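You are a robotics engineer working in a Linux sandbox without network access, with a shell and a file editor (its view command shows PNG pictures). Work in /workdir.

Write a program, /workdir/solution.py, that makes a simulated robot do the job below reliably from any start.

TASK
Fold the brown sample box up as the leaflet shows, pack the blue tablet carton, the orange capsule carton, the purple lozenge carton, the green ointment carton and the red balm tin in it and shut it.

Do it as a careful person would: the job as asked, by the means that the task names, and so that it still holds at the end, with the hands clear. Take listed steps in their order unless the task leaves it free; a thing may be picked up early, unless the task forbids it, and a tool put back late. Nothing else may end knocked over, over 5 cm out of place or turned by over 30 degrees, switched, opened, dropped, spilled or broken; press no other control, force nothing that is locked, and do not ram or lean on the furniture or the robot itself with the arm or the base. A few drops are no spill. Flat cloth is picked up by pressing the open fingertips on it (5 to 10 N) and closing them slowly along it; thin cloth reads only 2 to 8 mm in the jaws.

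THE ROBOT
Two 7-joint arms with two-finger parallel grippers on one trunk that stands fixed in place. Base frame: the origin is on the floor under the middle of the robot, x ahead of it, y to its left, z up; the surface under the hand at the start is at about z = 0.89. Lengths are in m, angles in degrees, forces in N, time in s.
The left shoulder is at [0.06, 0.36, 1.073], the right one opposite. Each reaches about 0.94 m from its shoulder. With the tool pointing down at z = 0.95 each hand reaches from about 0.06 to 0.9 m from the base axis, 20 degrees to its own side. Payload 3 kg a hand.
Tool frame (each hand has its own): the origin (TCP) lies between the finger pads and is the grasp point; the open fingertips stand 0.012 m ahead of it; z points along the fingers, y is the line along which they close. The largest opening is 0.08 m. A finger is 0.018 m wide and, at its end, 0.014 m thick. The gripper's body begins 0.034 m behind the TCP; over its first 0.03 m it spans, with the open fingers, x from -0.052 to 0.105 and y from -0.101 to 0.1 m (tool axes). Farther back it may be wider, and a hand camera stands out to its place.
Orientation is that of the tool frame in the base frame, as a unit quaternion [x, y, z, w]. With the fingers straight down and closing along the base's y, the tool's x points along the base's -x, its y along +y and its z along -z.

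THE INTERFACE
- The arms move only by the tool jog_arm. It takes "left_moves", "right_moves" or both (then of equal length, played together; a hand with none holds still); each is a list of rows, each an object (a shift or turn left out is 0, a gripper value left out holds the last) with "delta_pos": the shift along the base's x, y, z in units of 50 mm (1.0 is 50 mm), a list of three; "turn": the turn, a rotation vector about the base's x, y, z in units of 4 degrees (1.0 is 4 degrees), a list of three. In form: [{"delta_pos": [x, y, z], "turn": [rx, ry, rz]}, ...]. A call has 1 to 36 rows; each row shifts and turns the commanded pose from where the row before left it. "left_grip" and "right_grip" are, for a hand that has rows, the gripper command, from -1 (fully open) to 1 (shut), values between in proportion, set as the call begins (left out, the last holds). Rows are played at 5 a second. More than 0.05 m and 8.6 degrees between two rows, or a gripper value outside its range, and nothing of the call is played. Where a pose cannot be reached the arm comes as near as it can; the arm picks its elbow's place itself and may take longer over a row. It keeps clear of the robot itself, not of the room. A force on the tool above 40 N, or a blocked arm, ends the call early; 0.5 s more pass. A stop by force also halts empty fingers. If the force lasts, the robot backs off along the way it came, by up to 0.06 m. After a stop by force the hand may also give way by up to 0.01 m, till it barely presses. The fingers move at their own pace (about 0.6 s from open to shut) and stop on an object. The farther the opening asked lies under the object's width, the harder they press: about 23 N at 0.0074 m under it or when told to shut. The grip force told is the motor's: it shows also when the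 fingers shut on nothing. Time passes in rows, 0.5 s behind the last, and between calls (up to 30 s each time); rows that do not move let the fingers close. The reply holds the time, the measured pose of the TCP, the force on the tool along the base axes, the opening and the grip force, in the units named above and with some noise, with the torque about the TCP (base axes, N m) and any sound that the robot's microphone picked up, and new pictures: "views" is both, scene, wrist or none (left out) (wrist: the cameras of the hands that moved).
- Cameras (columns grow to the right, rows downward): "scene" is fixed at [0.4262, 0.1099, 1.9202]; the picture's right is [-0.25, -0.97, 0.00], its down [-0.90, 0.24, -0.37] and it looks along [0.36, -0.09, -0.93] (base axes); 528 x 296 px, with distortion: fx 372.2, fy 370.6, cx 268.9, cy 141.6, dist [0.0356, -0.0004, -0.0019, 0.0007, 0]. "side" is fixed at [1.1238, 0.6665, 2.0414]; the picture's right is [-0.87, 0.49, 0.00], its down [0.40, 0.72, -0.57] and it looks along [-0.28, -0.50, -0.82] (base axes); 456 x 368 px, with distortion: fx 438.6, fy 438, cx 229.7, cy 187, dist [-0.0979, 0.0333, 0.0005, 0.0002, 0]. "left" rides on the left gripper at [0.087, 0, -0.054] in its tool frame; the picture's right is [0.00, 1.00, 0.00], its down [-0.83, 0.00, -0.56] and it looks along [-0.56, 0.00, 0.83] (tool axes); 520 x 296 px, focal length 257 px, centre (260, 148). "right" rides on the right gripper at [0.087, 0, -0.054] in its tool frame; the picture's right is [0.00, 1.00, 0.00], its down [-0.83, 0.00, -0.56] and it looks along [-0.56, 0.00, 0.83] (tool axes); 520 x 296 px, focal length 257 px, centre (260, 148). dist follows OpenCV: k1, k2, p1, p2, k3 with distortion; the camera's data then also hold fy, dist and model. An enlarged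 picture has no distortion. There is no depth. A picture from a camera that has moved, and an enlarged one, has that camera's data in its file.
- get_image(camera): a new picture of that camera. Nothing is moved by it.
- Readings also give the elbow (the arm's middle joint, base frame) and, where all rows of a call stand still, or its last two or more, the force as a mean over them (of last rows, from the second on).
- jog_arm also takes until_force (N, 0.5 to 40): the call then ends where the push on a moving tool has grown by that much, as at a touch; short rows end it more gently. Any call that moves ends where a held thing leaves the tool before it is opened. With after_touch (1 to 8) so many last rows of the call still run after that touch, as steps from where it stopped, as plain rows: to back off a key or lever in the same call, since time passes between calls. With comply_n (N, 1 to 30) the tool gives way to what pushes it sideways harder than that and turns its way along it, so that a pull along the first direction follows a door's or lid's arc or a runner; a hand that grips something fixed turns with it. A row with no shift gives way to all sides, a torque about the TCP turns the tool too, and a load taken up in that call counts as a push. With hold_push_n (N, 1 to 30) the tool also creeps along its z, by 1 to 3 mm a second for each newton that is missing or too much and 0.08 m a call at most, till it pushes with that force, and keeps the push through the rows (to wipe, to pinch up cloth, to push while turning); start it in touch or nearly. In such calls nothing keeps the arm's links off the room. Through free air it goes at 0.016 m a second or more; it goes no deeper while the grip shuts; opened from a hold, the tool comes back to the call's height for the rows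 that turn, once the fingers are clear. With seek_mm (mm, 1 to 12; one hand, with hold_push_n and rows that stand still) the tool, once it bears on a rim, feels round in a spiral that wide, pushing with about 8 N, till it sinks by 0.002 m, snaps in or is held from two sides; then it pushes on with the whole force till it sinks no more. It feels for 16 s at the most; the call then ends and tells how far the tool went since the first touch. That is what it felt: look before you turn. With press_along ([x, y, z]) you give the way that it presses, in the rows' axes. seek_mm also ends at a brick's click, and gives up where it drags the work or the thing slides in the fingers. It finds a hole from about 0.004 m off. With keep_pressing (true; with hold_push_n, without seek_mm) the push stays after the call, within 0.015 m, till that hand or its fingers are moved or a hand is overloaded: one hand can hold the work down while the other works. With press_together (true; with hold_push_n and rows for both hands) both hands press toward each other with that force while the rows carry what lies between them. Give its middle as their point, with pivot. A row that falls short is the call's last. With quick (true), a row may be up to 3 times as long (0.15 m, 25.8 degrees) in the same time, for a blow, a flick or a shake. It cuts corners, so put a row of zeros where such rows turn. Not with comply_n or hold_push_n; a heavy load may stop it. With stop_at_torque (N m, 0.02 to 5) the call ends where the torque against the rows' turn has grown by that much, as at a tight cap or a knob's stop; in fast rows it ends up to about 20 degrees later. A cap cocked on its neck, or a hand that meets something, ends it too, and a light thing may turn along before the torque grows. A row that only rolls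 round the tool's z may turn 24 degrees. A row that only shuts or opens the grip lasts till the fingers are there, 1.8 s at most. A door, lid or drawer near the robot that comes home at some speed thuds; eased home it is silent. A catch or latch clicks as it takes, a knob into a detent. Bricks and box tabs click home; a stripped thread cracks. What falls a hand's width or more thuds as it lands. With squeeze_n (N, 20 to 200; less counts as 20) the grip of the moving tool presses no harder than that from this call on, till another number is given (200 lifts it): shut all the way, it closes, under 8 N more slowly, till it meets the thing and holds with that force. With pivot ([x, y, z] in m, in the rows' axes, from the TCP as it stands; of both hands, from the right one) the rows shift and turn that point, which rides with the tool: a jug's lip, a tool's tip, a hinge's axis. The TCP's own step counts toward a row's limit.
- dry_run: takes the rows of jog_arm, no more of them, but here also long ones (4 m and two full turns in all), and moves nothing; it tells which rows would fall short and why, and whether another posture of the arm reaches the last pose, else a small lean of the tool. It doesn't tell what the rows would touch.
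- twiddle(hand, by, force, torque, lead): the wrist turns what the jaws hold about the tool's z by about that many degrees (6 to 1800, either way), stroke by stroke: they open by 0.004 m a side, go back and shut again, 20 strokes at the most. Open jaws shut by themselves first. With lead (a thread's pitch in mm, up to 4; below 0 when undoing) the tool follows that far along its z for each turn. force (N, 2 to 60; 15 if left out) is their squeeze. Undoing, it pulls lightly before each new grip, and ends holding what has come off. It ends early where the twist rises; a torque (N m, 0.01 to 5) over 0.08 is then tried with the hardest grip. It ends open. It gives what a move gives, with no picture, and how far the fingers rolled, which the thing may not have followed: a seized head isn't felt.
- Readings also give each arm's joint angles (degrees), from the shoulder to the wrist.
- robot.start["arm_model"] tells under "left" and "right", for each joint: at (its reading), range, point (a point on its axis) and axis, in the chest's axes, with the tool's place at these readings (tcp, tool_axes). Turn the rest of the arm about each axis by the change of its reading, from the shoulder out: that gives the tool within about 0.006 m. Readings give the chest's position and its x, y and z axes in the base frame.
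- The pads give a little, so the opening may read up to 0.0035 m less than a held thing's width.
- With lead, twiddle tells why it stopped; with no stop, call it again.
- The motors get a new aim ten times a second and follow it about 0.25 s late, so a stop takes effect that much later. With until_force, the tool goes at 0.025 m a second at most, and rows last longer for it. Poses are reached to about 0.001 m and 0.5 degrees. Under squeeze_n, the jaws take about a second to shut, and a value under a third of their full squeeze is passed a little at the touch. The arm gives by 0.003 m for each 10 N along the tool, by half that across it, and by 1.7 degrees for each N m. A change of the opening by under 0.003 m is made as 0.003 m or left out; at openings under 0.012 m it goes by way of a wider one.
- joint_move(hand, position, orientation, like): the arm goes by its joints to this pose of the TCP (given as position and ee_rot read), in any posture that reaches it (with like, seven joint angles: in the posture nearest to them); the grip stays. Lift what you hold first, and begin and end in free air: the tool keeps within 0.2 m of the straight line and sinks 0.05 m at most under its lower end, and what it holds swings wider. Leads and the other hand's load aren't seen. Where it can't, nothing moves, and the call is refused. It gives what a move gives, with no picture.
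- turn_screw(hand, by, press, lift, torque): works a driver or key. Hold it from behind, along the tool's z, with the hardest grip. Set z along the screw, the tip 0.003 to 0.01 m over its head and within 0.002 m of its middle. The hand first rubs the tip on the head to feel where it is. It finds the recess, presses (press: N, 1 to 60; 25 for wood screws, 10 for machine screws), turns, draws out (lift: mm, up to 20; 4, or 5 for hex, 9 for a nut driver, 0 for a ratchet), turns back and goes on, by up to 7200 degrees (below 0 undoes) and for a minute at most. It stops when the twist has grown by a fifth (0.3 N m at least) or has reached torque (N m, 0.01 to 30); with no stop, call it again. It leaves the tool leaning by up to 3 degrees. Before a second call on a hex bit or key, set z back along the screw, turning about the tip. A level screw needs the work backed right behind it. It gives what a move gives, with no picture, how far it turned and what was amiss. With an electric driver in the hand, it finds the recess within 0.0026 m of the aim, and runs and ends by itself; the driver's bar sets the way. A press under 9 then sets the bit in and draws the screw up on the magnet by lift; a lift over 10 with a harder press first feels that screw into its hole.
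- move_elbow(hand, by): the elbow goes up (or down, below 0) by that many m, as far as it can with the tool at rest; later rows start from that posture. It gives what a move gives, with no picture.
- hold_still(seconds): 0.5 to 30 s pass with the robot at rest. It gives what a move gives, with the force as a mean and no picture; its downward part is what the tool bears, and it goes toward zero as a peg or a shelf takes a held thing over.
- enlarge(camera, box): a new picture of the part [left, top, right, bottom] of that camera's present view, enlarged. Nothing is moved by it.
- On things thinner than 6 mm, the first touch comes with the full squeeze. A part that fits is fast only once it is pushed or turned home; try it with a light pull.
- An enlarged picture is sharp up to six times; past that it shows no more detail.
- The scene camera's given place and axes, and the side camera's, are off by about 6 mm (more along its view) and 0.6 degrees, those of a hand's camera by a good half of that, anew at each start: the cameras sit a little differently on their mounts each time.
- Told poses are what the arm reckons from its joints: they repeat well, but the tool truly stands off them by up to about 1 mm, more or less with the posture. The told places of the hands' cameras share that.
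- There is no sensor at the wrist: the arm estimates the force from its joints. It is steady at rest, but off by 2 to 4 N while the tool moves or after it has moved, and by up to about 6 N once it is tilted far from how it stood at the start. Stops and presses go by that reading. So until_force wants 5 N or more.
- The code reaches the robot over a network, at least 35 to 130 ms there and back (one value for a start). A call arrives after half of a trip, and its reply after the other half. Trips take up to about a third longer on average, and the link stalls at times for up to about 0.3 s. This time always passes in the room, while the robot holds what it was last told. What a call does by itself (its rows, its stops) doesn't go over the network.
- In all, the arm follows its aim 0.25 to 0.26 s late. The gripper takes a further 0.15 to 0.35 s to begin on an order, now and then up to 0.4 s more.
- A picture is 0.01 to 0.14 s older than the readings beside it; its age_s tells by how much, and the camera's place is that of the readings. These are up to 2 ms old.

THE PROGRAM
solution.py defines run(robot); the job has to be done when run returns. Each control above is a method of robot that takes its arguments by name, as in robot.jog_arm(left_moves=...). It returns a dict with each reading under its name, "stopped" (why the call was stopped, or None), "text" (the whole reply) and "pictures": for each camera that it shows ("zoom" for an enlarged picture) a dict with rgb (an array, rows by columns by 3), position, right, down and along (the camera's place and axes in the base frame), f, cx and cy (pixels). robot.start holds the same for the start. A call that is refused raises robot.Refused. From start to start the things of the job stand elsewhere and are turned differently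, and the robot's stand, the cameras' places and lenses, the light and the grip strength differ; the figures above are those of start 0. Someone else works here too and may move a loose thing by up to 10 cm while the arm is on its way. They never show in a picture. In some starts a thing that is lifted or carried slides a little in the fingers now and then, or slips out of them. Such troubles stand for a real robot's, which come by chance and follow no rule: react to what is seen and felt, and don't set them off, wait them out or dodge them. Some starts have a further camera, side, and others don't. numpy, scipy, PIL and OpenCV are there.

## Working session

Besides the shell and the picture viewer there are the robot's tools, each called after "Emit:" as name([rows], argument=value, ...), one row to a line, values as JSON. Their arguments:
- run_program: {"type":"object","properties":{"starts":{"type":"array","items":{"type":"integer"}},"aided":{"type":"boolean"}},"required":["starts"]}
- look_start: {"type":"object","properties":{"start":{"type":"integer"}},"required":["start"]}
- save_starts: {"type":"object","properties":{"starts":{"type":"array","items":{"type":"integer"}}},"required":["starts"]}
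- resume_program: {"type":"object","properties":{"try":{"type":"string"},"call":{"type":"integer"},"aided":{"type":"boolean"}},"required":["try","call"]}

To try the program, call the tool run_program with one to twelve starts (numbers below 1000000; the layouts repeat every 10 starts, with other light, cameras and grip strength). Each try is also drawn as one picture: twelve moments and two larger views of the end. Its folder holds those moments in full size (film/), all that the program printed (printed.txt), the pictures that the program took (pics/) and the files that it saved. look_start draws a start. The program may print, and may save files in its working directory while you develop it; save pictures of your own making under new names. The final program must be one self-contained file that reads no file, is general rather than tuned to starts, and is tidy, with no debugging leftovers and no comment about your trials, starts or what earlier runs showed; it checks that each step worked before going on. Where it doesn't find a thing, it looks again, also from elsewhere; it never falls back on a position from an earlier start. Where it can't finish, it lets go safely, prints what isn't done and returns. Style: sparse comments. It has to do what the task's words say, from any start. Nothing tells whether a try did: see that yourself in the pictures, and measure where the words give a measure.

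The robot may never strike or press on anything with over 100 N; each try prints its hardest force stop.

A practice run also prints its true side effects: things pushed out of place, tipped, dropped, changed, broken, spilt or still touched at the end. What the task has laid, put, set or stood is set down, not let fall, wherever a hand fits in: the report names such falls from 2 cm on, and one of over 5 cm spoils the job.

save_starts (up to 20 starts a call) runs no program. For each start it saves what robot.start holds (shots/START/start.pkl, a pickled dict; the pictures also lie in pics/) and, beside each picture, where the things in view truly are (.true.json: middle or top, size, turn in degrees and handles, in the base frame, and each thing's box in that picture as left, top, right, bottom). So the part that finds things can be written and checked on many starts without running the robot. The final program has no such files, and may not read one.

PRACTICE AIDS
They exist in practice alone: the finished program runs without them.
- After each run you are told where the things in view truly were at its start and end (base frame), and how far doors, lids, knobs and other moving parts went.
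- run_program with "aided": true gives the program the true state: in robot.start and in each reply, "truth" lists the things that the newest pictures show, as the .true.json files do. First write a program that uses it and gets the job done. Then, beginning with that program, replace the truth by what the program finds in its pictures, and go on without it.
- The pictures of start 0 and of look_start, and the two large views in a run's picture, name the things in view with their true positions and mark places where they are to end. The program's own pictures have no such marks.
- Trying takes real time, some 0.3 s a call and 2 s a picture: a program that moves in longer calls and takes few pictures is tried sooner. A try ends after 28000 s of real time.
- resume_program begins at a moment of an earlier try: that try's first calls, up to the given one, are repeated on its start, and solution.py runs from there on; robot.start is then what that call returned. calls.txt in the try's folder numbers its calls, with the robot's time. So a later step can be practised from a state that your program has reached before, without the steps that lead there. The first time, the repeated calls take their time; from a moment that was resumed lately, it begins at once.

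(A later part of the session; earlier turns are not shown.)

Emit:
run_program(starts=[266,201,202,203,204,205,207,208], aided=true)

```text
start 266: the program ran to its end; ended at 211 s after 81 calls; force stops 0; side effects: none; picture: runs/073_start266/film.png
truly, at the start (base frame, m): brown sample box middle [0.678, 0.004, 0.891], turned 18.0 degrees; blue tablet carton middle [0.608, -0.306, 0.903], turned -108.0 degrees; brown sample box inside top [0.678, 0.006, 0.893], turned 18.0 degrees; orange capsule carton middle [0.679, -0.329, 0.903], turned -108.0 degrees; purple lozenge carton middle [0.937, 0.244, 0.903], turned 171.0 degrees; green ointment carton middle [0.924, 0.16, 0.904], turned 171.0 degrees; red balm tin middle [0.75, -0.353, 0.903], turned -108.0 degrees; steel sample tray middle [0.679, -0.329, 0.896], turned -108.0 degrees; brown sample box lid middle [0.621, 0.185, 0.891], turned to -0.0 degrees (shut 90.0, open 0.0); brown sample box back wall middle [0.649, 0.097, 0.891], turned to -0.0 degrees (shut 90.0, open 0.0); brown sample box left lid wing middle [0.516, 0.155, 0.891], turned to 0.0 degrees (shut 90.0, open 0.0); brown sample box left back ear middle [0.535, 0.061, 0.891], turned to 0.0 degrees (shut 90.0, open 0.0); brown sample box lid flap middle [0.595, 0.269, 0.891], turned to 0.0 degrees (shut 90.0, open 0.0); brown sample box right lid wing middle [0.725, 0.221, 0.891], turned to 0.0 degrees (shut 90.0, open 0.0); brown sample box right back ear middle [0.764, 0.133, 0.891], turned to 0.0 degrees (shut 90.0, open 0.0); brown sample box left front ear middle [0.594, -0.127, 0.891], turned to -0.0 degrees (shut 90.0, open 0.0)
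truly, at the end (base frame, m): brown sample box middle [0.678, 0.004, 0.891], turned 18.0 degrees; blue tablet carton middle [0.608, -0.306, 0.903], turned -108.0 degrees; brown sample box inside top [0.678, 0.006, 0.893], turned 18.0 degrees; orange capsule carton middle [0.679, -0.329, 0.903], turned -108.0 degrees; purple lozenge carton middle [0.807, 0.539, 0.899], turned -180.0 degrees; green ointment carton middle [0.692, 0.44, 0.9], turned 180.0 degrees; red balm tin middle [0.75, -0.353, 0.903], turned -108.0 degrees; brown sample box lid flap middle [0.595, 0.269, 0.891], turned to 0.0 degrees (shut 90.0, open 0.0); brown sample box inner wall middle [0.724, -0.14, 0.891], turned to -0.0 degrees (shut 90.0, open 0.0); brown sample box wall top middle [0.716, -0.115, 0.891], turned to -0.0 degrees (shut 90.0, open 0.0); brown sample box front wall middle [0.708, -0.089, 0.891], turned to -0.0 degrees (shut 90.0, open 0.0); brown sample box lid middle [0.621, 0.185, 0.891], turned to -0.0 degrees (shut 90.0, open 0.0); steel sample tray middle [0.679, -0.329, 0.896], turned -108.0 degrees; brown sample box left front ear middle [0.594, -0.127, 0.891], turned to -0.0 degrees (shut 90.0, open 0.0); brown sample box right front ear middle [0.823, -0.055, 0.891], turned to -0.0 degrees (shut 90.0, open 0.0); brown sample box left lid wing middle [0.516, 0.155, 0.891], turned to 0.0 degrees (shut 90.0, open 0.0)
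truly, parts that move: brown sample box lid turns from 90 (shut) to 0 (open) degrees: -0 at the start, -0 to -0 on the way, -0 at the end; brown sample box back wall turns from 90 (shut) to 0 (open) degrees: -0 at the start, -0 to -0 on the way, -0 at the end; brown sample box left lid wing turns from 90 (shut) to 0 (open) degrees: 0 at the start, 0 to 0 on the way, 0 at the end; brown sample box left back ear turns from 90 (shut) to 0 (open) degrees: 0 at the start, 0 to 0 on the way, 0 at the end; brown sample box lid flap turns from 90 (shut) to 0 (open) degrees: 0 at the start, 0 to 0 on the way, 0 at the end; brown sample box right lid wing turns from 90 (shut) to 0 (open) degrees: 0 at the start, 0 to 0 on the way, 0 at the end; brown sample box right back ear turns from 90 (shut) to 0 (open) degrees: 0 at the start, 0 to 0 on the way, 0 at the end; brown sample box left front ear turns from 90 (shut) to 0 (open) degrees: -0 at the start, -0 to -0 on the way, -0 at the end
end

start 201: the program ran to its end; ended at 146 s after 67 calls; force stops 0; side effects: none; picture: runs/073_start201/film.png
truly, at the start (base frame, m): brown sample box middle [0.668, 0.012, 0.891], turned 13.0 degrees; blue tablet carton middle [0.707, -0.325, 0.903], turned -88.0 degrees; brown sample box inside top [0.668, 0.013, 0.893], turned 13.0 degrees; orange capsule carton middle [0.782, -0.322, 0.903], turned -88.0 degrees; purple lozenge carton middle [0.915, 0.279, 0.903], turned -165.0 degrees; green ointment carton middle [0.937, 0.197, 0.904], turned -165.0 degrees; red balm tin middle [0.857, -0.319, 0.903], turned -88.0 degrees; brown sample box lid flap middle [0.606, 0.283, 0.891], turned to 0.0 degrees (shut 90.0, open 0.0); brown sample box lid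 middle [0.626, 0.197, 0.891], turned to -0.0 degrees (shut 90.0, open 0.0); brown sample box left lid wing middle [0.518, 0.175, 0.891], turned to 0.0 degrees (shut 90.0, open 0.0); brown sample box right lid wing middle [0.732, 0.225, 0.891], turned to 0.0 degrees (shut 90.0, open 0.0); brown sample box back wall middle [0.646, 0.107, 0.891], turned to -0.0 degrees (shut 90.0, open 0.0); brown sample box left back ear middle [0.53, 0.079, 0.891], turned to 0.0 degrees (shut 90.0, open 0.0); brown sample box right back ear middle [0.763, 0.133, 0.891], turned to 0.0 degrees (shut 90.0, open 0.0); brown sample box left front ear middle [0.574, -0.113, 0.891], turned to -0.0 degrees (shut 90.0, open 0.0); brown sample box left side middle [0.551, -0.015, 0.891], turned to 0.0 degrees (shut 90.0, open 0.0)
truly, at the end (base frame, m): brown sample box middle [0.668, 0.012, 0.891], turned 13.0 degrees; blue tablet carton middle [0.707, -0.325, 0.903], turned -88.0 degrees; brown sample box inside top [0.668, 0.013, 0.893], turned 13.0 degrees; orange capsule carton middle [0.782, -0.322, 0.903], turned -88.0 degrees; purple lozenge carton middle [0.803, 0.538, 0.899], turned 177.0 degrees; green ointment carton middle [0.69, 0.441, 0.9], turned -180.0 degrees; red balm tin middle [0.857, -0.319, 0.903], turned -88.0 degrees; brown sample box lid flap middle [0.606, 0.283, 0.891], turned to 0.0 degrees (shut 90.0, open 0.0); brown sample box inner wall middle [0.702, -0.136, 0.891], turned to -0.0 degrees (shut 90.0, open 0.0); brown sample box wall top middle [0.696, -0.11, 0.891], turned to -0.0 degrees (shut 90.0, open 0.0); brown sample box front wall middle [0.69, -0.084, 0.891], turned to -0.0 degrees (shut 90.0, open 0.0); brown sample box lid middle [0.626, 0.197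, 0.891], turned to -0.0 degrees (shut 90.0, open 0.0); brown sample box right front ear middle [0.808, -0.059, 0.891], turned to -0.0 degrees (shut 90.0, open 0.0); steel sample tray middle [0.782, -0.322, 0.896], turned -88.0 degrees; brown sample box left front ear middle [0.574, -0.113, 0.891], turned to -0.0 degrees (shut 90.0, open 0.0); brown sample box left lid wing middle [0.518, 0.175, 0.891], turned to 0.0 degrees (shut 90.0, open 0.0)
truly, parts that move: brown sample box lid flap turns from 90 (shut) to 0 (open) degrees: 0 at the start, 0 to 0 on the way, 0 at the end; brown sample box lid turns from 90 (shut) to 0 (open) degrees: -0 at the start, -0 to -0 on the way, -0 at the end; brown sample box left lid wing turns from 90 (shut) to 0 (open) degrees: 0 at the start, 0 to 0 on the way, 0 at the end; brown sample box right lid wing turns from 90 (shut) to 0 (open) degrees: 0 at the start, 0 to 0 on the way, 0 at the end; brown sample box back wall turns from 90 (shut) to 0 (open) degrees: -0 at the start, -0 to -0 on the way, -0 at the end; brown sample box left back ear turns from 90 (shut) to 0 (open) degrees: 0 at the start, 0 to 0 on the way, 0 at the end; brown sample box right back ear turns from 90 (shut) to 0 (open) degrees: 0 at the start, 0 to 0 on the way, 0 at the end; brown sample box left front ear turns from 90 (shut) to 0 (open) degrees: -0 at the start, -0 to -0 on the way, -0 at the end
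end

start 202: the program ran to its end; ended at 168 s after 75 calls; force stops 0; side effects: none; picture: runs/073_start202/film.png
truly, at the start (base frame, m): brown sample box middle [0.689, -0.021, 0.891], turned 12.0 degrees; blue tablet carton middle [0.602, -0.33, 0.903], turned -80.0 degrees; brown sample box inside top [0.689, -0.019, 0.893], turned 12.0 degrees; orange capsule carton middle [0.676, -0.317, 0.903], turned -80.0 degrees; purple lozenge carton middle [0.91, 0.276, 0.903], turned -166.0 degrees; green ointment carton middle [0.931, 0.194, 0.904], turned -166.0 degrees; red balm tin middle [0.749, -0.305, 0.903], turned -80.0 degrees; brown sample box lid middle [0.651, 0.166, 0.891], turned to -0.0 degrees (shut 90.0, open 0.0); brown sample box left lid wing middle [0.543, 0.147, 0.891], turned to 0.0 degrees (shut 90.0, open 0.0); brown sample box back wall middle [0.67, 0.075, 0.891], turned to -0.0 degrees (shut 90.0, open 0.0); brown sample box left back ear middle [0.552, 0.051, 0.891], turned to 0.0 degrees (shut 90.0, open 0.0); brown sample box lid flap middle [0.633, 0.252, 0.891], turned to 0.0 degrees (shut 90.0, open 0.0); brown sample box right lid wing middle [0.758, 0.191, 0.891], turned to 0.0 degrees (shut 90.0, open 0.0); steel sample tray middle [0.676, -0.317, 0.896], turned -80.0 degrees; brown sample box left side middle [0.571, -0.045, 0.891], turned to 0.0 degrees (shut 90.0, open 0.0); brown sample box right back ear middle [0.787, 0.099, 0.891], turned to 0.0 degrees (shut 90.0, open 0.0)
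truly, at the end (base frame, m): brown sample box middle [0.689, -0.021, 0.891], turned 12.0 degrees; blue tablet carton middle [0.602, -0.33, 0.903], turned -80.0 degrees; brown sample box inside top [0.689, -0.019, 0.893], turned 12.0 degrees; orange capsule carton middle [0.676, -0.317, 0.903], turned -80.0 degrees; purple lozenge carton middle [0.799, 0.54, 0.899], turned 90.0 degrees; green ointment carton middle [0.691, 0.44, 0.9], turned 179.0 degrees; red balm tin middle [0.749, -0.305, 0.903], turned -80.0 degrees; brown sample box lid flap middle [0.633, 0.252, 0.891], turned to 0.0 degrees (shut 90.0, open 0.0); brown sample box inner wall middle [0.719, -0.169, 0.891], turned to -0.0 degrees (shut 90.0, open 0.0); brown sample box wall top middle [0.714, -0.143, 0.891], turned to -0.0 degrees (shut 90.0, open 0.0); brown sample box front wall middle [0.709, -0.116, 0.891], turned to -0.0 degrees (shut 90.0, open 0.0); steel sample tray middle [0.676, -0.317, 0.896], turned -80.0 degrees; brown sample box lid middle [0.651, 0.166, 0.891], turned to -0.0 degrees (shut 90.0, open 0.0); brown sample box left front ear middle [0.591, -0.142, 0.891], turned to -0.0 degrees (shut 90.0, open 0.0); brown sample box right front ear middle [0.827, -0.094, 0.891], turned to -0.0 degrees (shut 90.0, open 0.0); brown sample box right lid wing middle [0.758, 0.191, 0.891], turned to 0.0 degrees (shut 90.0, open 0.0)
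truly, parts that move: brown sample box lid turns from 90 (shut) to 0 (open) degrees: -0 at the start, -0 to -0 on the way, -0 at the end; brown sample box left lid wing turns from 90 (shut) to 0 (open) degrees: 0 at the start, 0 to 0 on the way, 0 at the end; brown sample box back wall turns from 90 (shut) to 0 (open) degrees: -0 at the start, -0 to -0 on the way, -0 at the end; brown sample box left back ear turns from 90 (shut) to 0 (open) degrees: 0 at the start, 0 to 0 on the way, 0 at the end; brown sample box lid flap turns from 90 (shut) to 0 (open) degrees: 0 at the start, 0 to 0 on the way, 0 at the end; brown sample box right lid wing turns from 90 (shut) to 0 (open) degrees: 0 at the start, 0 to 0 on the way, 0 at the end; brown sample box left side turns from 90 (shut) to 0 (open) degrees: 0 at the start, 0 to 0 on the way, 0 at the end; brown sample box right back ear turns from 90 (shut) to 0 (open) degrees: 0 at the start, 0 to 0 on the way, 0 at the end
end

start 203: the program crashed; ended at 412 s after 172 calls; force stops 0; side effects: none; picture: runs/073_start203/film.png
truly, at the start (base frame, m): brown sample box middle [0.645, -0.008, 0.891], turned -19.0 degrees; blue tablet carton middle [0.614, -0.298, 0.903], turned -106.0 degrees; brown sample box inside top [0.646, -0.006, 0.893], turned -19.0 degrees; orange capsule carton middle [0.686, -0.318, 0.903], turned -106.0 degrees; purple lozenge carton middle [0.925, 0.254, 0.903], turned -158.0 degrees; green ointment carton middle [0.957, 0.175, 0.904], turned -158.0 degrees; red balm tin middle [0.758, -0.338, 0.903], turned -106.0 degrees; brown sample box left back ear middle [0.563, 0.123, 0.891], turned to 0.0 degrees (shut 90.0, open 0.0); brown sample box left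 lid wing middle [0.603, 0.211, 0.891], turned to 0.0 degrees (shut 90.0, open 0.0); brown sample box left side middle [0.531, 0.031, 0.891], turned to 0.0 degrees (shut 90.0, open 0.0); brown sample box back wall middle [0.677, 0.085, 0.891], turned to -0.0 degrees (shut 90.0, open 0.0); brown sample box lid middle [0.706, 0.172, 0.891], turned to -0.0 degrees (shut 90.0, open 0.0); steel sample tray middle [0.686, -0.318, 0.896], turned -106.0 degrees; brown sample box lid flap middle [0.735, 0.256, 0.891], turned to 0.0 degrees (shut 90.0, open 0.0); brown sample box left front ear middle [0.499, -0.064, 0.891], turned to -0.0 degrees (shut 90.0, open 0.0); brown sample box inner wall middle [0.597, -0.151, 0.891], turned to -0.0 degrees (shut 90.0, open 0.0)
truly, at the end (base frame, m): brown sample box middle [0.645, -0.008, 0.891], turned -19.0 degrees; blue tablet carton middle [0.614, -0.298, 0.903], turned -106.0 degrees; brown sample box inside top [0.646, -0.006, 0.893], turned -19.0 degrees; orange capsule carton middle [0.686, -0.318, 0.903], turned -106.0 degrees; purple lozenge carton middle [0.804, 0.539, 0.899], turned 180.0 degrees; green ointment carton middle [0.989, 0.179, 0.904], turned -159.0 degrees; red balm tin middle [0.758, -0.338, 0.903], turned -106.0 degrees; brown sample box right lid wing middle [0.811, 0.14, 0.891], turned to 0.0 degrees (shut 90.0, open 0.0); steel sample tray middle [0.944, 0.24, 0.896], turned -157.0 degrees; brown sample box right back ear middle [0.79, 0.046, 0.891], turned to 0.0 degrees (shut 90.0, open 0.0); brown sample box lid middle [0.706, 0.172, 0.891], turned to -0.0 degrees (shut 90.0, open 0.0); brown sample box lid flap middle [0.735, 0.256, 0.891], turned to 0.0 degrees (shut 90.0, open 0.0); brown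 sample box inner wall middle [0.597, -0.151, 0.891], turned to -0.0 degrees (shut 90.0, open 0.0); brown sample box back wall middle [0.677, 0.085, 0.891], turned to -0.0 degrees (shut 90.0, open 0.0); brown sample box wall top middle [0.605, -0.126, 0.891], turned to -0.0 degrees (shut 90.0, open 0.0); brown sample box right side middle [0.759, -0.046, 0.891], turned to 0.0 degrees (shut 90.0, open 0.0)
truly, parts that move: brown sample box left back ear turns from 90 (shut) to 0 (open) degrees: 0 at the start, 0 to 0 on the way, 0 at the end; brown sample box left lid wing turns from 90 (shut) to 0 (open) degrees: 0 at the start, 0 to 0 on the way, 0 at the end; brown sample box left side turns from 90 (shut) to 0 (open) degrees: 0 at the start, 0 to 0 on the way, 0 at the end; brown sample box back wall turns from 90 (shut) to 0 (open) degrees: -0 at the start, -0 to -0 on the way, -0 at the end; brown sample box lid turns from 90 (shut) to 0 (open) degrees: -0 at the start, -0 to -0 on the way, -0 at the end; brown sample box lid flap turns from 90 (shut) to 0 (open) degrees: 0 at the start, 0 to 0 on the way, 0 at the end; brown sample box left front ear turns from 90 (shut) to 0 (open) degrees: -0 at the start, -0 to -0 on the way, -0 at the end; brown sample box inner wall turns from 90 (shut) to 0 (open) degrees: -0 at the start, -0 to -0 on the way, -0 at the end
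Trying again: the purple lozenge carton is not between the fingers
Trying again: the purple lozenge carton is not between the fingers
Trying again: the purple lozenge carton is not between the fingers
Trying again: the purple lozenge carton is not between the fingers
Trying again: the purple lozenge carton is not between the fingers
Trying again: the purple lozenge carton is not between the fingers
Trying again: the purple lozenge carton is not between the fingers
Traceback (most recent call last):
  File "solution.py", line 1644, in run
    s.hover(it); g=s.grip_for(it); L_,W_,_=it.size; side=rng.choice([-1,1]); far=rng.uniform(35,75)
                   ~~~~~~~~~~^^^^
  File "solution.py", line 1352, in grip_for
    raise Trouble(f'the {item.name} is out of reach')
<run_path>.Trouble: the green ointment carton is out of reach

start 204: the program crashed; ended at 303 s after 119 calls; force stops 0; side effects: none; picture: runs/073_start204/film.png
truly, at the start (base frame, m): brown sample box middle [0.714, -0.026, 0.891], turned 11.0 degrees; blue tablet carton middle [0.614, -0.344, 0.903], turned -86.0 degrees; brown sample box inside top [0.714, -0.025, 0.893], turned 11.0 degrees; orange capsule carton middle [0.689, -0.34, 0.903], turned -86.0 degrees; purple lozenge carton middle [0.937, 0.291, 0.903], turned -156.0 degrees; green ointment carton middle [0.971, 0.213, 0.904], turned -156.0 degrees; red balm tin middle [0.764, -0.335, 0.903], turned -86.0 degrees; brown sample box lid flap middle [0.662, 0.247, 0.891], turned to 0.0 degrees (shut 90.0, open 0.0); brown sample box lid middle [0.679, 0.161, 0.891], turned to -0.0 degrees (shut 90.0, open 0.0); brown sample box left lid wing middle [0.57, 0.143, 0.891], turned to 0.0 degrees (shut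 90.0, open 0.0); brown sample box back wall middle [0.696, 0.07, 0.891], turned to -0.0 degrees (shut 90.0, open 0.0); brown sample box left front ear middle [0.614, -0.147, 0.891], turned to -0.0 degrees (shut 90.0, open 0.0); steel sample tray middle [0.689, -0.34, 0.896], turned -86.0 degrees; brown sample box right lid wing middle [0.786, 0.184, 0.891], turned to 0.0 degrees (shut 90.0, open 0.0); brown sample box left back ear middle [0.578, 0.047, 0.891], turned to 0.0 degrees (shut 90.0, open 0.0); brown sample box right back ear middle [0.814, 0.091, 0.891], turned to 0.0 degrees (shut 90.0, open 0.0)
truly, at the end (base frame, m): brown sample box middle [0.714, -0.026, 0.891], turned 11.0 degrees; blue tablet carton middle [0.614, -0.344, 0.903], turned -86.0 degrees; brown sample box inside top [0.714, -0.025, 0.893], turned 11.0 degrees; orange capsule carton middle [0.689, -0.34, 0.903], turned -86.0 degrees; purple lozenge carton middle [0.802, 0.539, 0.899], turned -90.0 degrees; green ointment carton middle [0.99, 0.191, 0.904], turned -152.0 degrees; steel sample tray middle [0.945, 0.273, 0.896], turned -156.0 degrees; brown sample box right lid wing middle [0.786, 0.184, 0.891], turned to 0.0 degrees (shut 90.0, open 0.0); brown sample box right back ear middle [0.814, 0.091, 0.891], turned to 0.0 degrees (shut 90.0, open 0.0); brown sample box right side middle [0.832, -0.004, 0.891], turned to 0.0 degrees (shut 90.0, open 0.0); brown sample box lid middle [0.679, 0.161, 0.891], turned to -0.0 degrees (shut 90.0, open 0.0); brown sample box inner wall middle [0.742, -0.175, 0.891], turned to -0.0 degrees (shut 90.0, open 0.0); brown sample box wall top middle [0.737, -0.149, 0.891], turned to -0.0 degrees (shut 90.0, open 0.0); brown sample box back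 wall middle [0.696, 0.07, 0.891], turned to -0.0 degrees (shut 90.0, open 0.0); brown sample box front wall middle [0.732, -0.122, 0.891], turned to -0.0 degrees (shut 90.0, open 0.0); brown sample box lid flap middle [0.662, 0.247, 0.891], turned to 0.0 degrees (shut 90.0, open 0.0)
truly, parts that move: brown sample box lid flap turns from 90 (shut) to 0 (open) degrees: 0 at the start, 0 to 0 on the way, 0 at the end; brown sample box lid turns from 90 (shut) to 0 (open) degrees: -0 at the start, -0 to -0 on the way, -0 at the end; brown sample box left lid wing turns from 90 (shut) to 0 (open) degrees: 0 at the start, 0 to 0 on the way, 0 at the end; brown sample box back wall turns from 90 (shut) to 0 (open) degrees: -0 at the start, -0 to -0 on the way, -0 at the end; brown sample box left front ear turns from 90 (shut) to 0 (open) degrees: -0 at the start, -0 to -0 on the way, -0 at the end; brown sample box right lid wing turns from 90 (shut) to 0 (open) degrees: 0 at the start, 0 to 0 on the way, 0 at the end; brown sample box left back ear turns from 90 (shut) to 0 (open) degrees: 0 at the start, 0 to 0 on the way, 0 at the end; brown sample box right back ear turns from 90 (shut) to 0 (open) degrees: 0 at the start, 0 to 0 on the way, 0 at the end
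Trying again: the purple lozenge carton is not between the fingers
Trying again: the purple lozenge carton is not between the fingers
Trying again: the purple lozenge carton is not between the fingers
Trying again: the purple lozenge carton is not between the fingers
Traceback (most recent call last):
  File "solution.py", line 1644, in run
    s.hover(it); g=s.grip_for(it); L_,W_,_=it.size; side=rng.choice([-1,1]); far=rng.uniform(35,75)
    ~~~~~~~^^^^
  File "solution.py", line 1358, in hover
    grip, before = self.grip_for(item, 70), item.place
                   ~~~~~~~~~~~~~^^^^^^^^^^
  File "solution.py", line 1352, in grip_for
    raise Trouble(f'the {item.name} is out of reach')
<run_path>.Trouble: the green ointment carton is out of reach

start 205: the program ran to its end; ended at 158 s after 71 calls; force stops 0; side effects: none; picture: runs/073_start205/film.png
truly, at the start (base frame, m): brown sample box middle [0.671, -0.022, 0.891], turned 12.0 degrees; blue tablet carton middle [0.62, -0.293, 0.903], turned -108.0 degrees; brown sample box inside top [0.67, -0.02, 0.893], turned 12.0 degrees; orange capsule carton middle [0.691, -0.316, 0.903], turned -108.0 degrees; purple lozenge carton middle [0.917, 0.295, 0.903], turned -171.0 degrees; green ointment carton middle [0.929, 0.211, 0.904], turned -171.0 degrees; red balm tin middle [0.763, -0.339, 0.903], turned -108.0 degrees; brown sample box lid middle [0.633, 0.165, 0.891], turned to -0.0 degrees (shut 90.0, open 0.0); brown sample box lid flap middle [0.615, 0.251, 0.891], turned to 0.0 degrees (shut 90.0, open 0.0); brown sample box back wall middle [0.651, 0.074, 0.891], turned to -0.0 degrees (shut 90.0, open 0.0); brown sample box left lid wing middle [0.524, 0.146, 0.891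], turned to 0.0 degrees (shut 90.0, open 0.0); brown sample box right lid wing middle [0.74, 0.19, 0.891], turned to 0.0 degrees (shut 90.0, open 0.0); brown sample box left back ear middle [0.534, 0.049, 0.891], turned to 0.0 degrees (shut 90.0, open 0.0); brown sample box right back ear middle [0.769, 0.098, 0.891], turned to 0.0 degrees (shut 90.0, open 0.0); brown sample box left side middle [0.553, -0.046, 0.891], turned to 0.0 degrees (shut 90.0, open 0.0); steel sample tray middle [0.691, -0.316, 0.896], turned -108.0 degrees
truly, at the end (base frame, m): brown sample box middle [0.671, -0.022, 0.891], turned 12.0 degrees; blue tablet carton middle [0.62, -0.293, 0.903], turned -108.0 degrees; brown sample box inside top [0.67, -0.02, 0.893], turned 12.0 degrees; orange capsule carton middle [0.691, -0.316, 0.903], turned -108.0 degrees; purple lozenge carton middle [0.803, 0.541, 0.899], turned 179.0 degrees; green ointment carton middle [0.691, 0.44, 0.9], turned 180.0 degrees; red balm tin middle [0.763, -0.339, 0.903], turned -108.0 degrees; brown sample box lid flap middle [0.615, 0.251, 0.891], turned to 0.0 degrees (shut 90.0, open 0.0); brown sample box inner wall middle [0.701, -0.17, 0.891], turned to -0.0 degrees (shut 90.0, open 0.0); brown sample box wall top middle [0.696, -0.144, 0.891], turned to -0.0 degrees (shut 90.0, open 0.0); steel sample tray middle [0.691, -0.316, 0.896], turned -108.0 degrees; brown sample box front wall middle [0.69, -0.118, 0.891], turned to -0.0 degrees (shut 90.0, open 0.0); brown sample box lid middle [0.633, 0.165, 0.891], turned to -0.0 degrees (shut 90.0, open 0.0); brown sample box left front ear middle [0.573, -0.144, 0.891], turned to -0.0 degrees (shut 90.0, open 0.0); brown sample box right front ear middle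 [0.808, -0.096, 0.891], turned to -0.0 degrees (shut 90.0, open 0.0); brown sample box left lid wing middle [0.524, 0.146, 0.891], turned to 0.0 degrees (shut 90.0, open 0.0)
truly, parts that move: brown sample box lid turns from 90 (shut) to 0 (open) degrees: -0 at the start, -0 to -0 on the way, -0 at the end; brown sample box lid flap turns from 90 (shut) to 0 (open) degrees: 0 at the start, 0 to 0 on the way, 0 at the end; brown sample box back wall turns from 90 (shut) to 0 (open) degrees: -0 at the start, -0 to -0 on the way, -0 at the end; brown sample box left lid wing turns from 90 (shut) to 0 (open) degrees: 0 at the start, 0 to 0 on the way, 0 at the end; brown sample box right lid wing turns from 90 (shut) to 0 (open) degrees: 0 at the start, 0 to 0 on the way, 0 at the end; brown sample box left back ear turns from 90 (shut) to 0 (open) degrees: 0 at the start, 0 to 0 on the way, 0 at the end; brown sample box right back ear turns from 90 (shut) to 0 (open) degrees: 0 at the start, 0 to 0 on the way, 0 at the end; brown sample box left side turns from 90 (shut) to 0 (open) degrees: 0 at the start, 0 to 0 on the way, 0 at the end
end

start 207: the program ran to its end; ended at 417 s after 172 calls; force stops 0; side effects: none; picture: runs/073_start207/film.png
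truly, at the start (base frame, m): brown sample box middle [0.67, -0.039, 0.891], turned -13.0 degrees; blue tablet carton middle [0.643, -0.346, 0.903], turned -79.0 degrees; brown sample box inside top [0.671, -0.038, 0.893], turned -13.0 degrees; orange capsule carton middle [0.716, -0.332, 0.903], turned -79.0 degrees; purple lozenge carton middle [0.979, 0.236, 0.903], turned 159.0 degrees; green ointment carton middle [0.948, 0.157, 0.904], turned 159.0 degrees; red balm tin middle [0.79, -0.318, 0.903], turned -79.0 degrees; brown sample box left lid wing middle [0.608, 0.174, 0.891], turned to 0.0 degrees (shut 90.0, open 0.0); brown sample box lid flap middle [0.735, 0.231, 0.891], turned to 0.0 degrees (shut 90.0, open 0.0); brown sample box lid middle [0.714, 0.146, 0.891], turned to -0.0 degrees (shut 90.0, open 0.0); brown sample box left back ear middle [0.576, 0.083, 0.891], turned to 0.0 degrees (shut 90.0, open 0.0); brown sample box back wall middle [0.693, 0.056, 0.891], turned to -0.0 degrees (shut 90.0, open 0.0); brown sample box inner wall middle [0.636, -0.186, 0.891], turned to -0.0 degrees (shut 90.0, open 0.0); steel sample tray middle [0.716, -0.332, 0.896], turned -79.0 degrees; brown sample box right lid wing middle [0.822, 0.123, 0.891], turned to 0.0 degrees (shut 90.0, open 0.0); brown sample box wall top middle [0.642, -0.161, 0.891], turned to -0.0 degrees (shut 90.0, open 0.0)
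truly, at the end (base frame, m): brown sample box middle [0.67, -0.039, 0.891], turned -13.0 degrees; blue tablet carton middle [0.643, -0.346, 0.903], turned -79.0 degrees; brown sample box inside top [0.671, -0.038, 0.893], turned -13.0 degrees; orange capsule carton middle [0.716, -0.332, 0.903], turned -79.0 degrees; purple lozenge carton middle [0.801, 0.54, 0.899], turned 178.0 degrees; green ointment carton middle [0.691, 0.439, 0.9], turned 179.0 degrees; red balm tin middle [0.79, -0.318, 0.903], turned -79.0 degrees; brown sample box lid flap middle [0.735, 0.231, 0.891], turned to 0.0 degrees (shut 90.0, open 0.0); brown sample box inner wall middle [0.636, -0.186, 0.891], turned to -0.0 degrees (shut 90.0, open 0.0); brown sample box wall top middle [0.642, -0.161, 0.891], turned to -0.0 degrees (shut 90.0, open 0.0); brown sample box front wall middle [0.648, -0.135, 0.891], turned to -0.0 degrees (shut 90.0, open 0.0); brown sample box lid middle [0.714, 0.146, 0.891], turned to -0.0 degrees (shut 90.0, open 0.0); steel sample tray middle [0.716, -0.332, 0.896], turned -79.0 degrees; brown sample box left front ear middle [0.531, -0.109, 0.891], turned to -0.0 degrees (shut 90.0, open 0.0); brown sample box right front ear middle [0.764, -0.164, 0.891], turned to -0.0 degrees (shut 90.0, open 0.0); brown sample box left lid wing middle [0.608, 0.174, 0.891], turned to 0.0 degrees (shut 90.0, open 0.0)
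truly, parts that move: brown sample box left lid wing turns from 90 (shut) to 0 (open) degrees: 0 at the start, 0 to 0 on the way, 0 at the end; brown sample box lid flap turns from 90 (shut) to 0 (open) degrees: 0 at the start, 0 to 0 on the way, 0 at the end; brown sample box lid turns from 90 (shut) to 0 (open) degrees: -0 at the start, -0 to -0 on the way, -0 at the end; brown sample box left back ear turns from 90 (shut) to 0 (open) degrees: 0 at the start, 0 to 0 on the way, 0 at the end; brown sample box back wall turns from 90 (shut) to 0 (open) degrees: -0 at the start, -0 to -0 on the way, -0 at the end; brown sample box inner wall turns from 90 (shut) to 0 (open) degrees: -0 at the start, -0 to -0 on the way, -0 at the end; brown sample box right lid wing turns from 90 (shut) to 0 (open) degrees: 0 at the start, 0 to 0 on the way, 0 at the end; brown sample box wall top turns from 90 (shut) to 0 (open) degrees: -0 at the start, -0 to -0 on the way, -0 at the end
Trying again: the purple lozenge carton is not between the fingers
Trying again: the purple lozenge carton is not between the fingers
Trying again: the purple lozenge carton is not between the fingers
Trying again: the purple lozenge carton is not between the fingers
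Trying again: the purple lozenge carton is not between the fingers
end

start 208: the program ran to its end; ended at 495 s after 237 calls; force stops 0; side effects: none; picture: runs/073_start208/film.png
truly, at the start (base frame, m): brown sample box middle [0.654, -0.016, 0.891], turned 1.0 degrees; blue tablet carton middle [0.626, -0.308, 0.903], turned -94.0 degrees; brown sample box inside top [0.654, -0.014, 0.893], turned 1.0 degrees; orange capsule carton middle [0.701, -0.313, 0.903], turned -94.0 degrees; purple lozenge carton middle [0.971, 0.202, 0.903], turned 170.0 degrees; green ointment carton middle [0.957, 0.119, 0.904], turned 170.0 degrees; red balm tin middle [0.776, -0.318, 0.903], turned -94.0 degrees; brown sample box lid middle [0.649, 0.174, 0.891], turned to -0.0 degrees (shut 90.0, open 0.0); steel sample tray middle [0.701, -0.313, 0.896], turned -94.0 degrees; brown sample box left lid wing middle [0.539, 0.175, 0.891], turned to 0.0 degrees (shut 90.0, open 0.0); brown sample box lid flap middle [0.647, 0.262, 0.891], turned to 0.0 degrees (shut 90.0, open 0.0); brown sample box inner wall middle [0.657, -0.167, 0.891], turned to -0.0 degrees (shut 90.0, open 0.0); brown sample box back wall middle [0.651, 0.082, 0.891], turned to -0.0 degrees (shut 90.0, open 0.0); brown sample box wall top middle [0.657, -0.141, 0.891], turned to -0.0 degrees (shut 90.0, open 0.0); brown sample box left back ear middle [0.532, 0.078, 0.891], turned to 0.0 degrees (shut 90.0, open 0.0); brown sample box right lid wing middle [0.759, 0.18, 0.891], turned to 0.0 degrees (shut 90.0, open 0.0)
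truly, at the end (base frame, m): brown sample box middle [0.654, -0.016, 0.891], turned 1.0 degrees; blue tablet carton middle [0.626, -0.308, 0.903], turned -94.0 degrees; brown sample box inside top [0.654, -0.014, 0.893], turned 1.0 degrees; orange capsule carton middle [0.701, -0.313, 0.903], turned -94.0 degrees; purple lozenge carton middle [0.994, 0.242, 0.903], turned 126.0 degrees; green ointment carton middle [0.973, 0.155, 0.904], turned 133.0 degrees; red balm tin middle [0.776, -0.318, 0.903], turned -94.0 degrees; brown sample box lid flap middle [0.647, 0.262, 0.891], turned to 0.0 degrees (shut 90.0, open 0.0); brown sample box inner wall middle [0.657, -0.167, 0.891], turned to -0.0 degrees (shut 90.0, open 0.0); brown sample box wall top middle [0.657, -0.141, 0.891], turned to -0.0 degrees (shut 90.0, open 0.0); brown sample box front wall middle [0.656, -0.114, 0.891], turned to -0.0 degrees (shut 90.0, open 0.0); steel sample tray middle [0.701, -0.313, 0.896], turned -94.0 degrees; brown sample box lid middle [0.649, 0.174, 0.891], turned to -0.0 degrees (shut 90.0, open 0.0); brown sample box right front ear middle [0.776, -0.113, 0.891], turned to -0.0 degrees (shut 90.0, open 0.0); brown sample box left front ear middle [0.536, -0.119, 0.891], turned to -0.0 degrees (shut 90.0, open 0.0); brown sample box left lid wing middle [0.539, 0.175, 0.891], turned to 0.0 degrees (shut 90.0, open 0.0)
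truly, parts that move: brown sample box lid turns from 90 (shut) to 0 (open) degrees: -0 at the start, -0 to -0 on the way, -0 at the end; brown sample box left lid wing turns from 90 (shut) to 0 (open) degrees: 0 at the start, 0 to 0 on the way, 0 at the end; brown sample box lid flap turns from 90 (shut) to 0 (open) degrees: 0 at the start, 0 to 0 on the way, 0 at the end; brown sample box inner wall turns from 90 (shut) to 0 (open) degrees: -0 at the start, -0 to -0 on the way, -0 at the end; brown sample box back wall turns from 90 (shut) to 0 (open) degrees: -0 at the start, -0 to -0 on the way, -0 at the end; brown sample box wall top turns from 90 (shut) to 0 (open) degrees: -0 at the start, -0 to -0 on the way, -0 at the end; brown sample box left back ear turns from 90 (shut) to 0 (open) degrees: 0 at the start, 0 to 0 on the way, 0 at the end; brown sample box right lid wing turns from 90 (shut) to 0 (open) degrees: 0 at the start, 0 to 0 on the way, 0 at the end
Trying again: the purple lozenge carton is out of reach
Trying again: the purple lozenge carton is out of reach
Trying again: the purple lozenge carton is out of reach
Trying again: the purple lozenge carton is out of reach
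Trying again: the purple lozenge carton is out of reach
Trying again: the purple lozenge carton is out of reach
Trying again: the purple lozenge carton is out of reach
Trying again: the purple lozenge carton is out of reach
Trying again: the purple lozenge carton is out of reach
FAILED it did not work in 9 tries
Trying again: the green ointment carton is out of reach
Trying again: the green ointment carton is out of reach
Trying again: the green ointment carton is out of reach
Trying again: the green ointment carton is out of reach
Trying again: the green ointment carton is out of reach
Trying again: the green ointment carton is out of reach
Trying again: the green ointment carton is out of reach
Trying again: the green ointment carton is out of reach
Trying again: the green ointment carton is out of reach
FAILED it did not work in 9 tries
end
```

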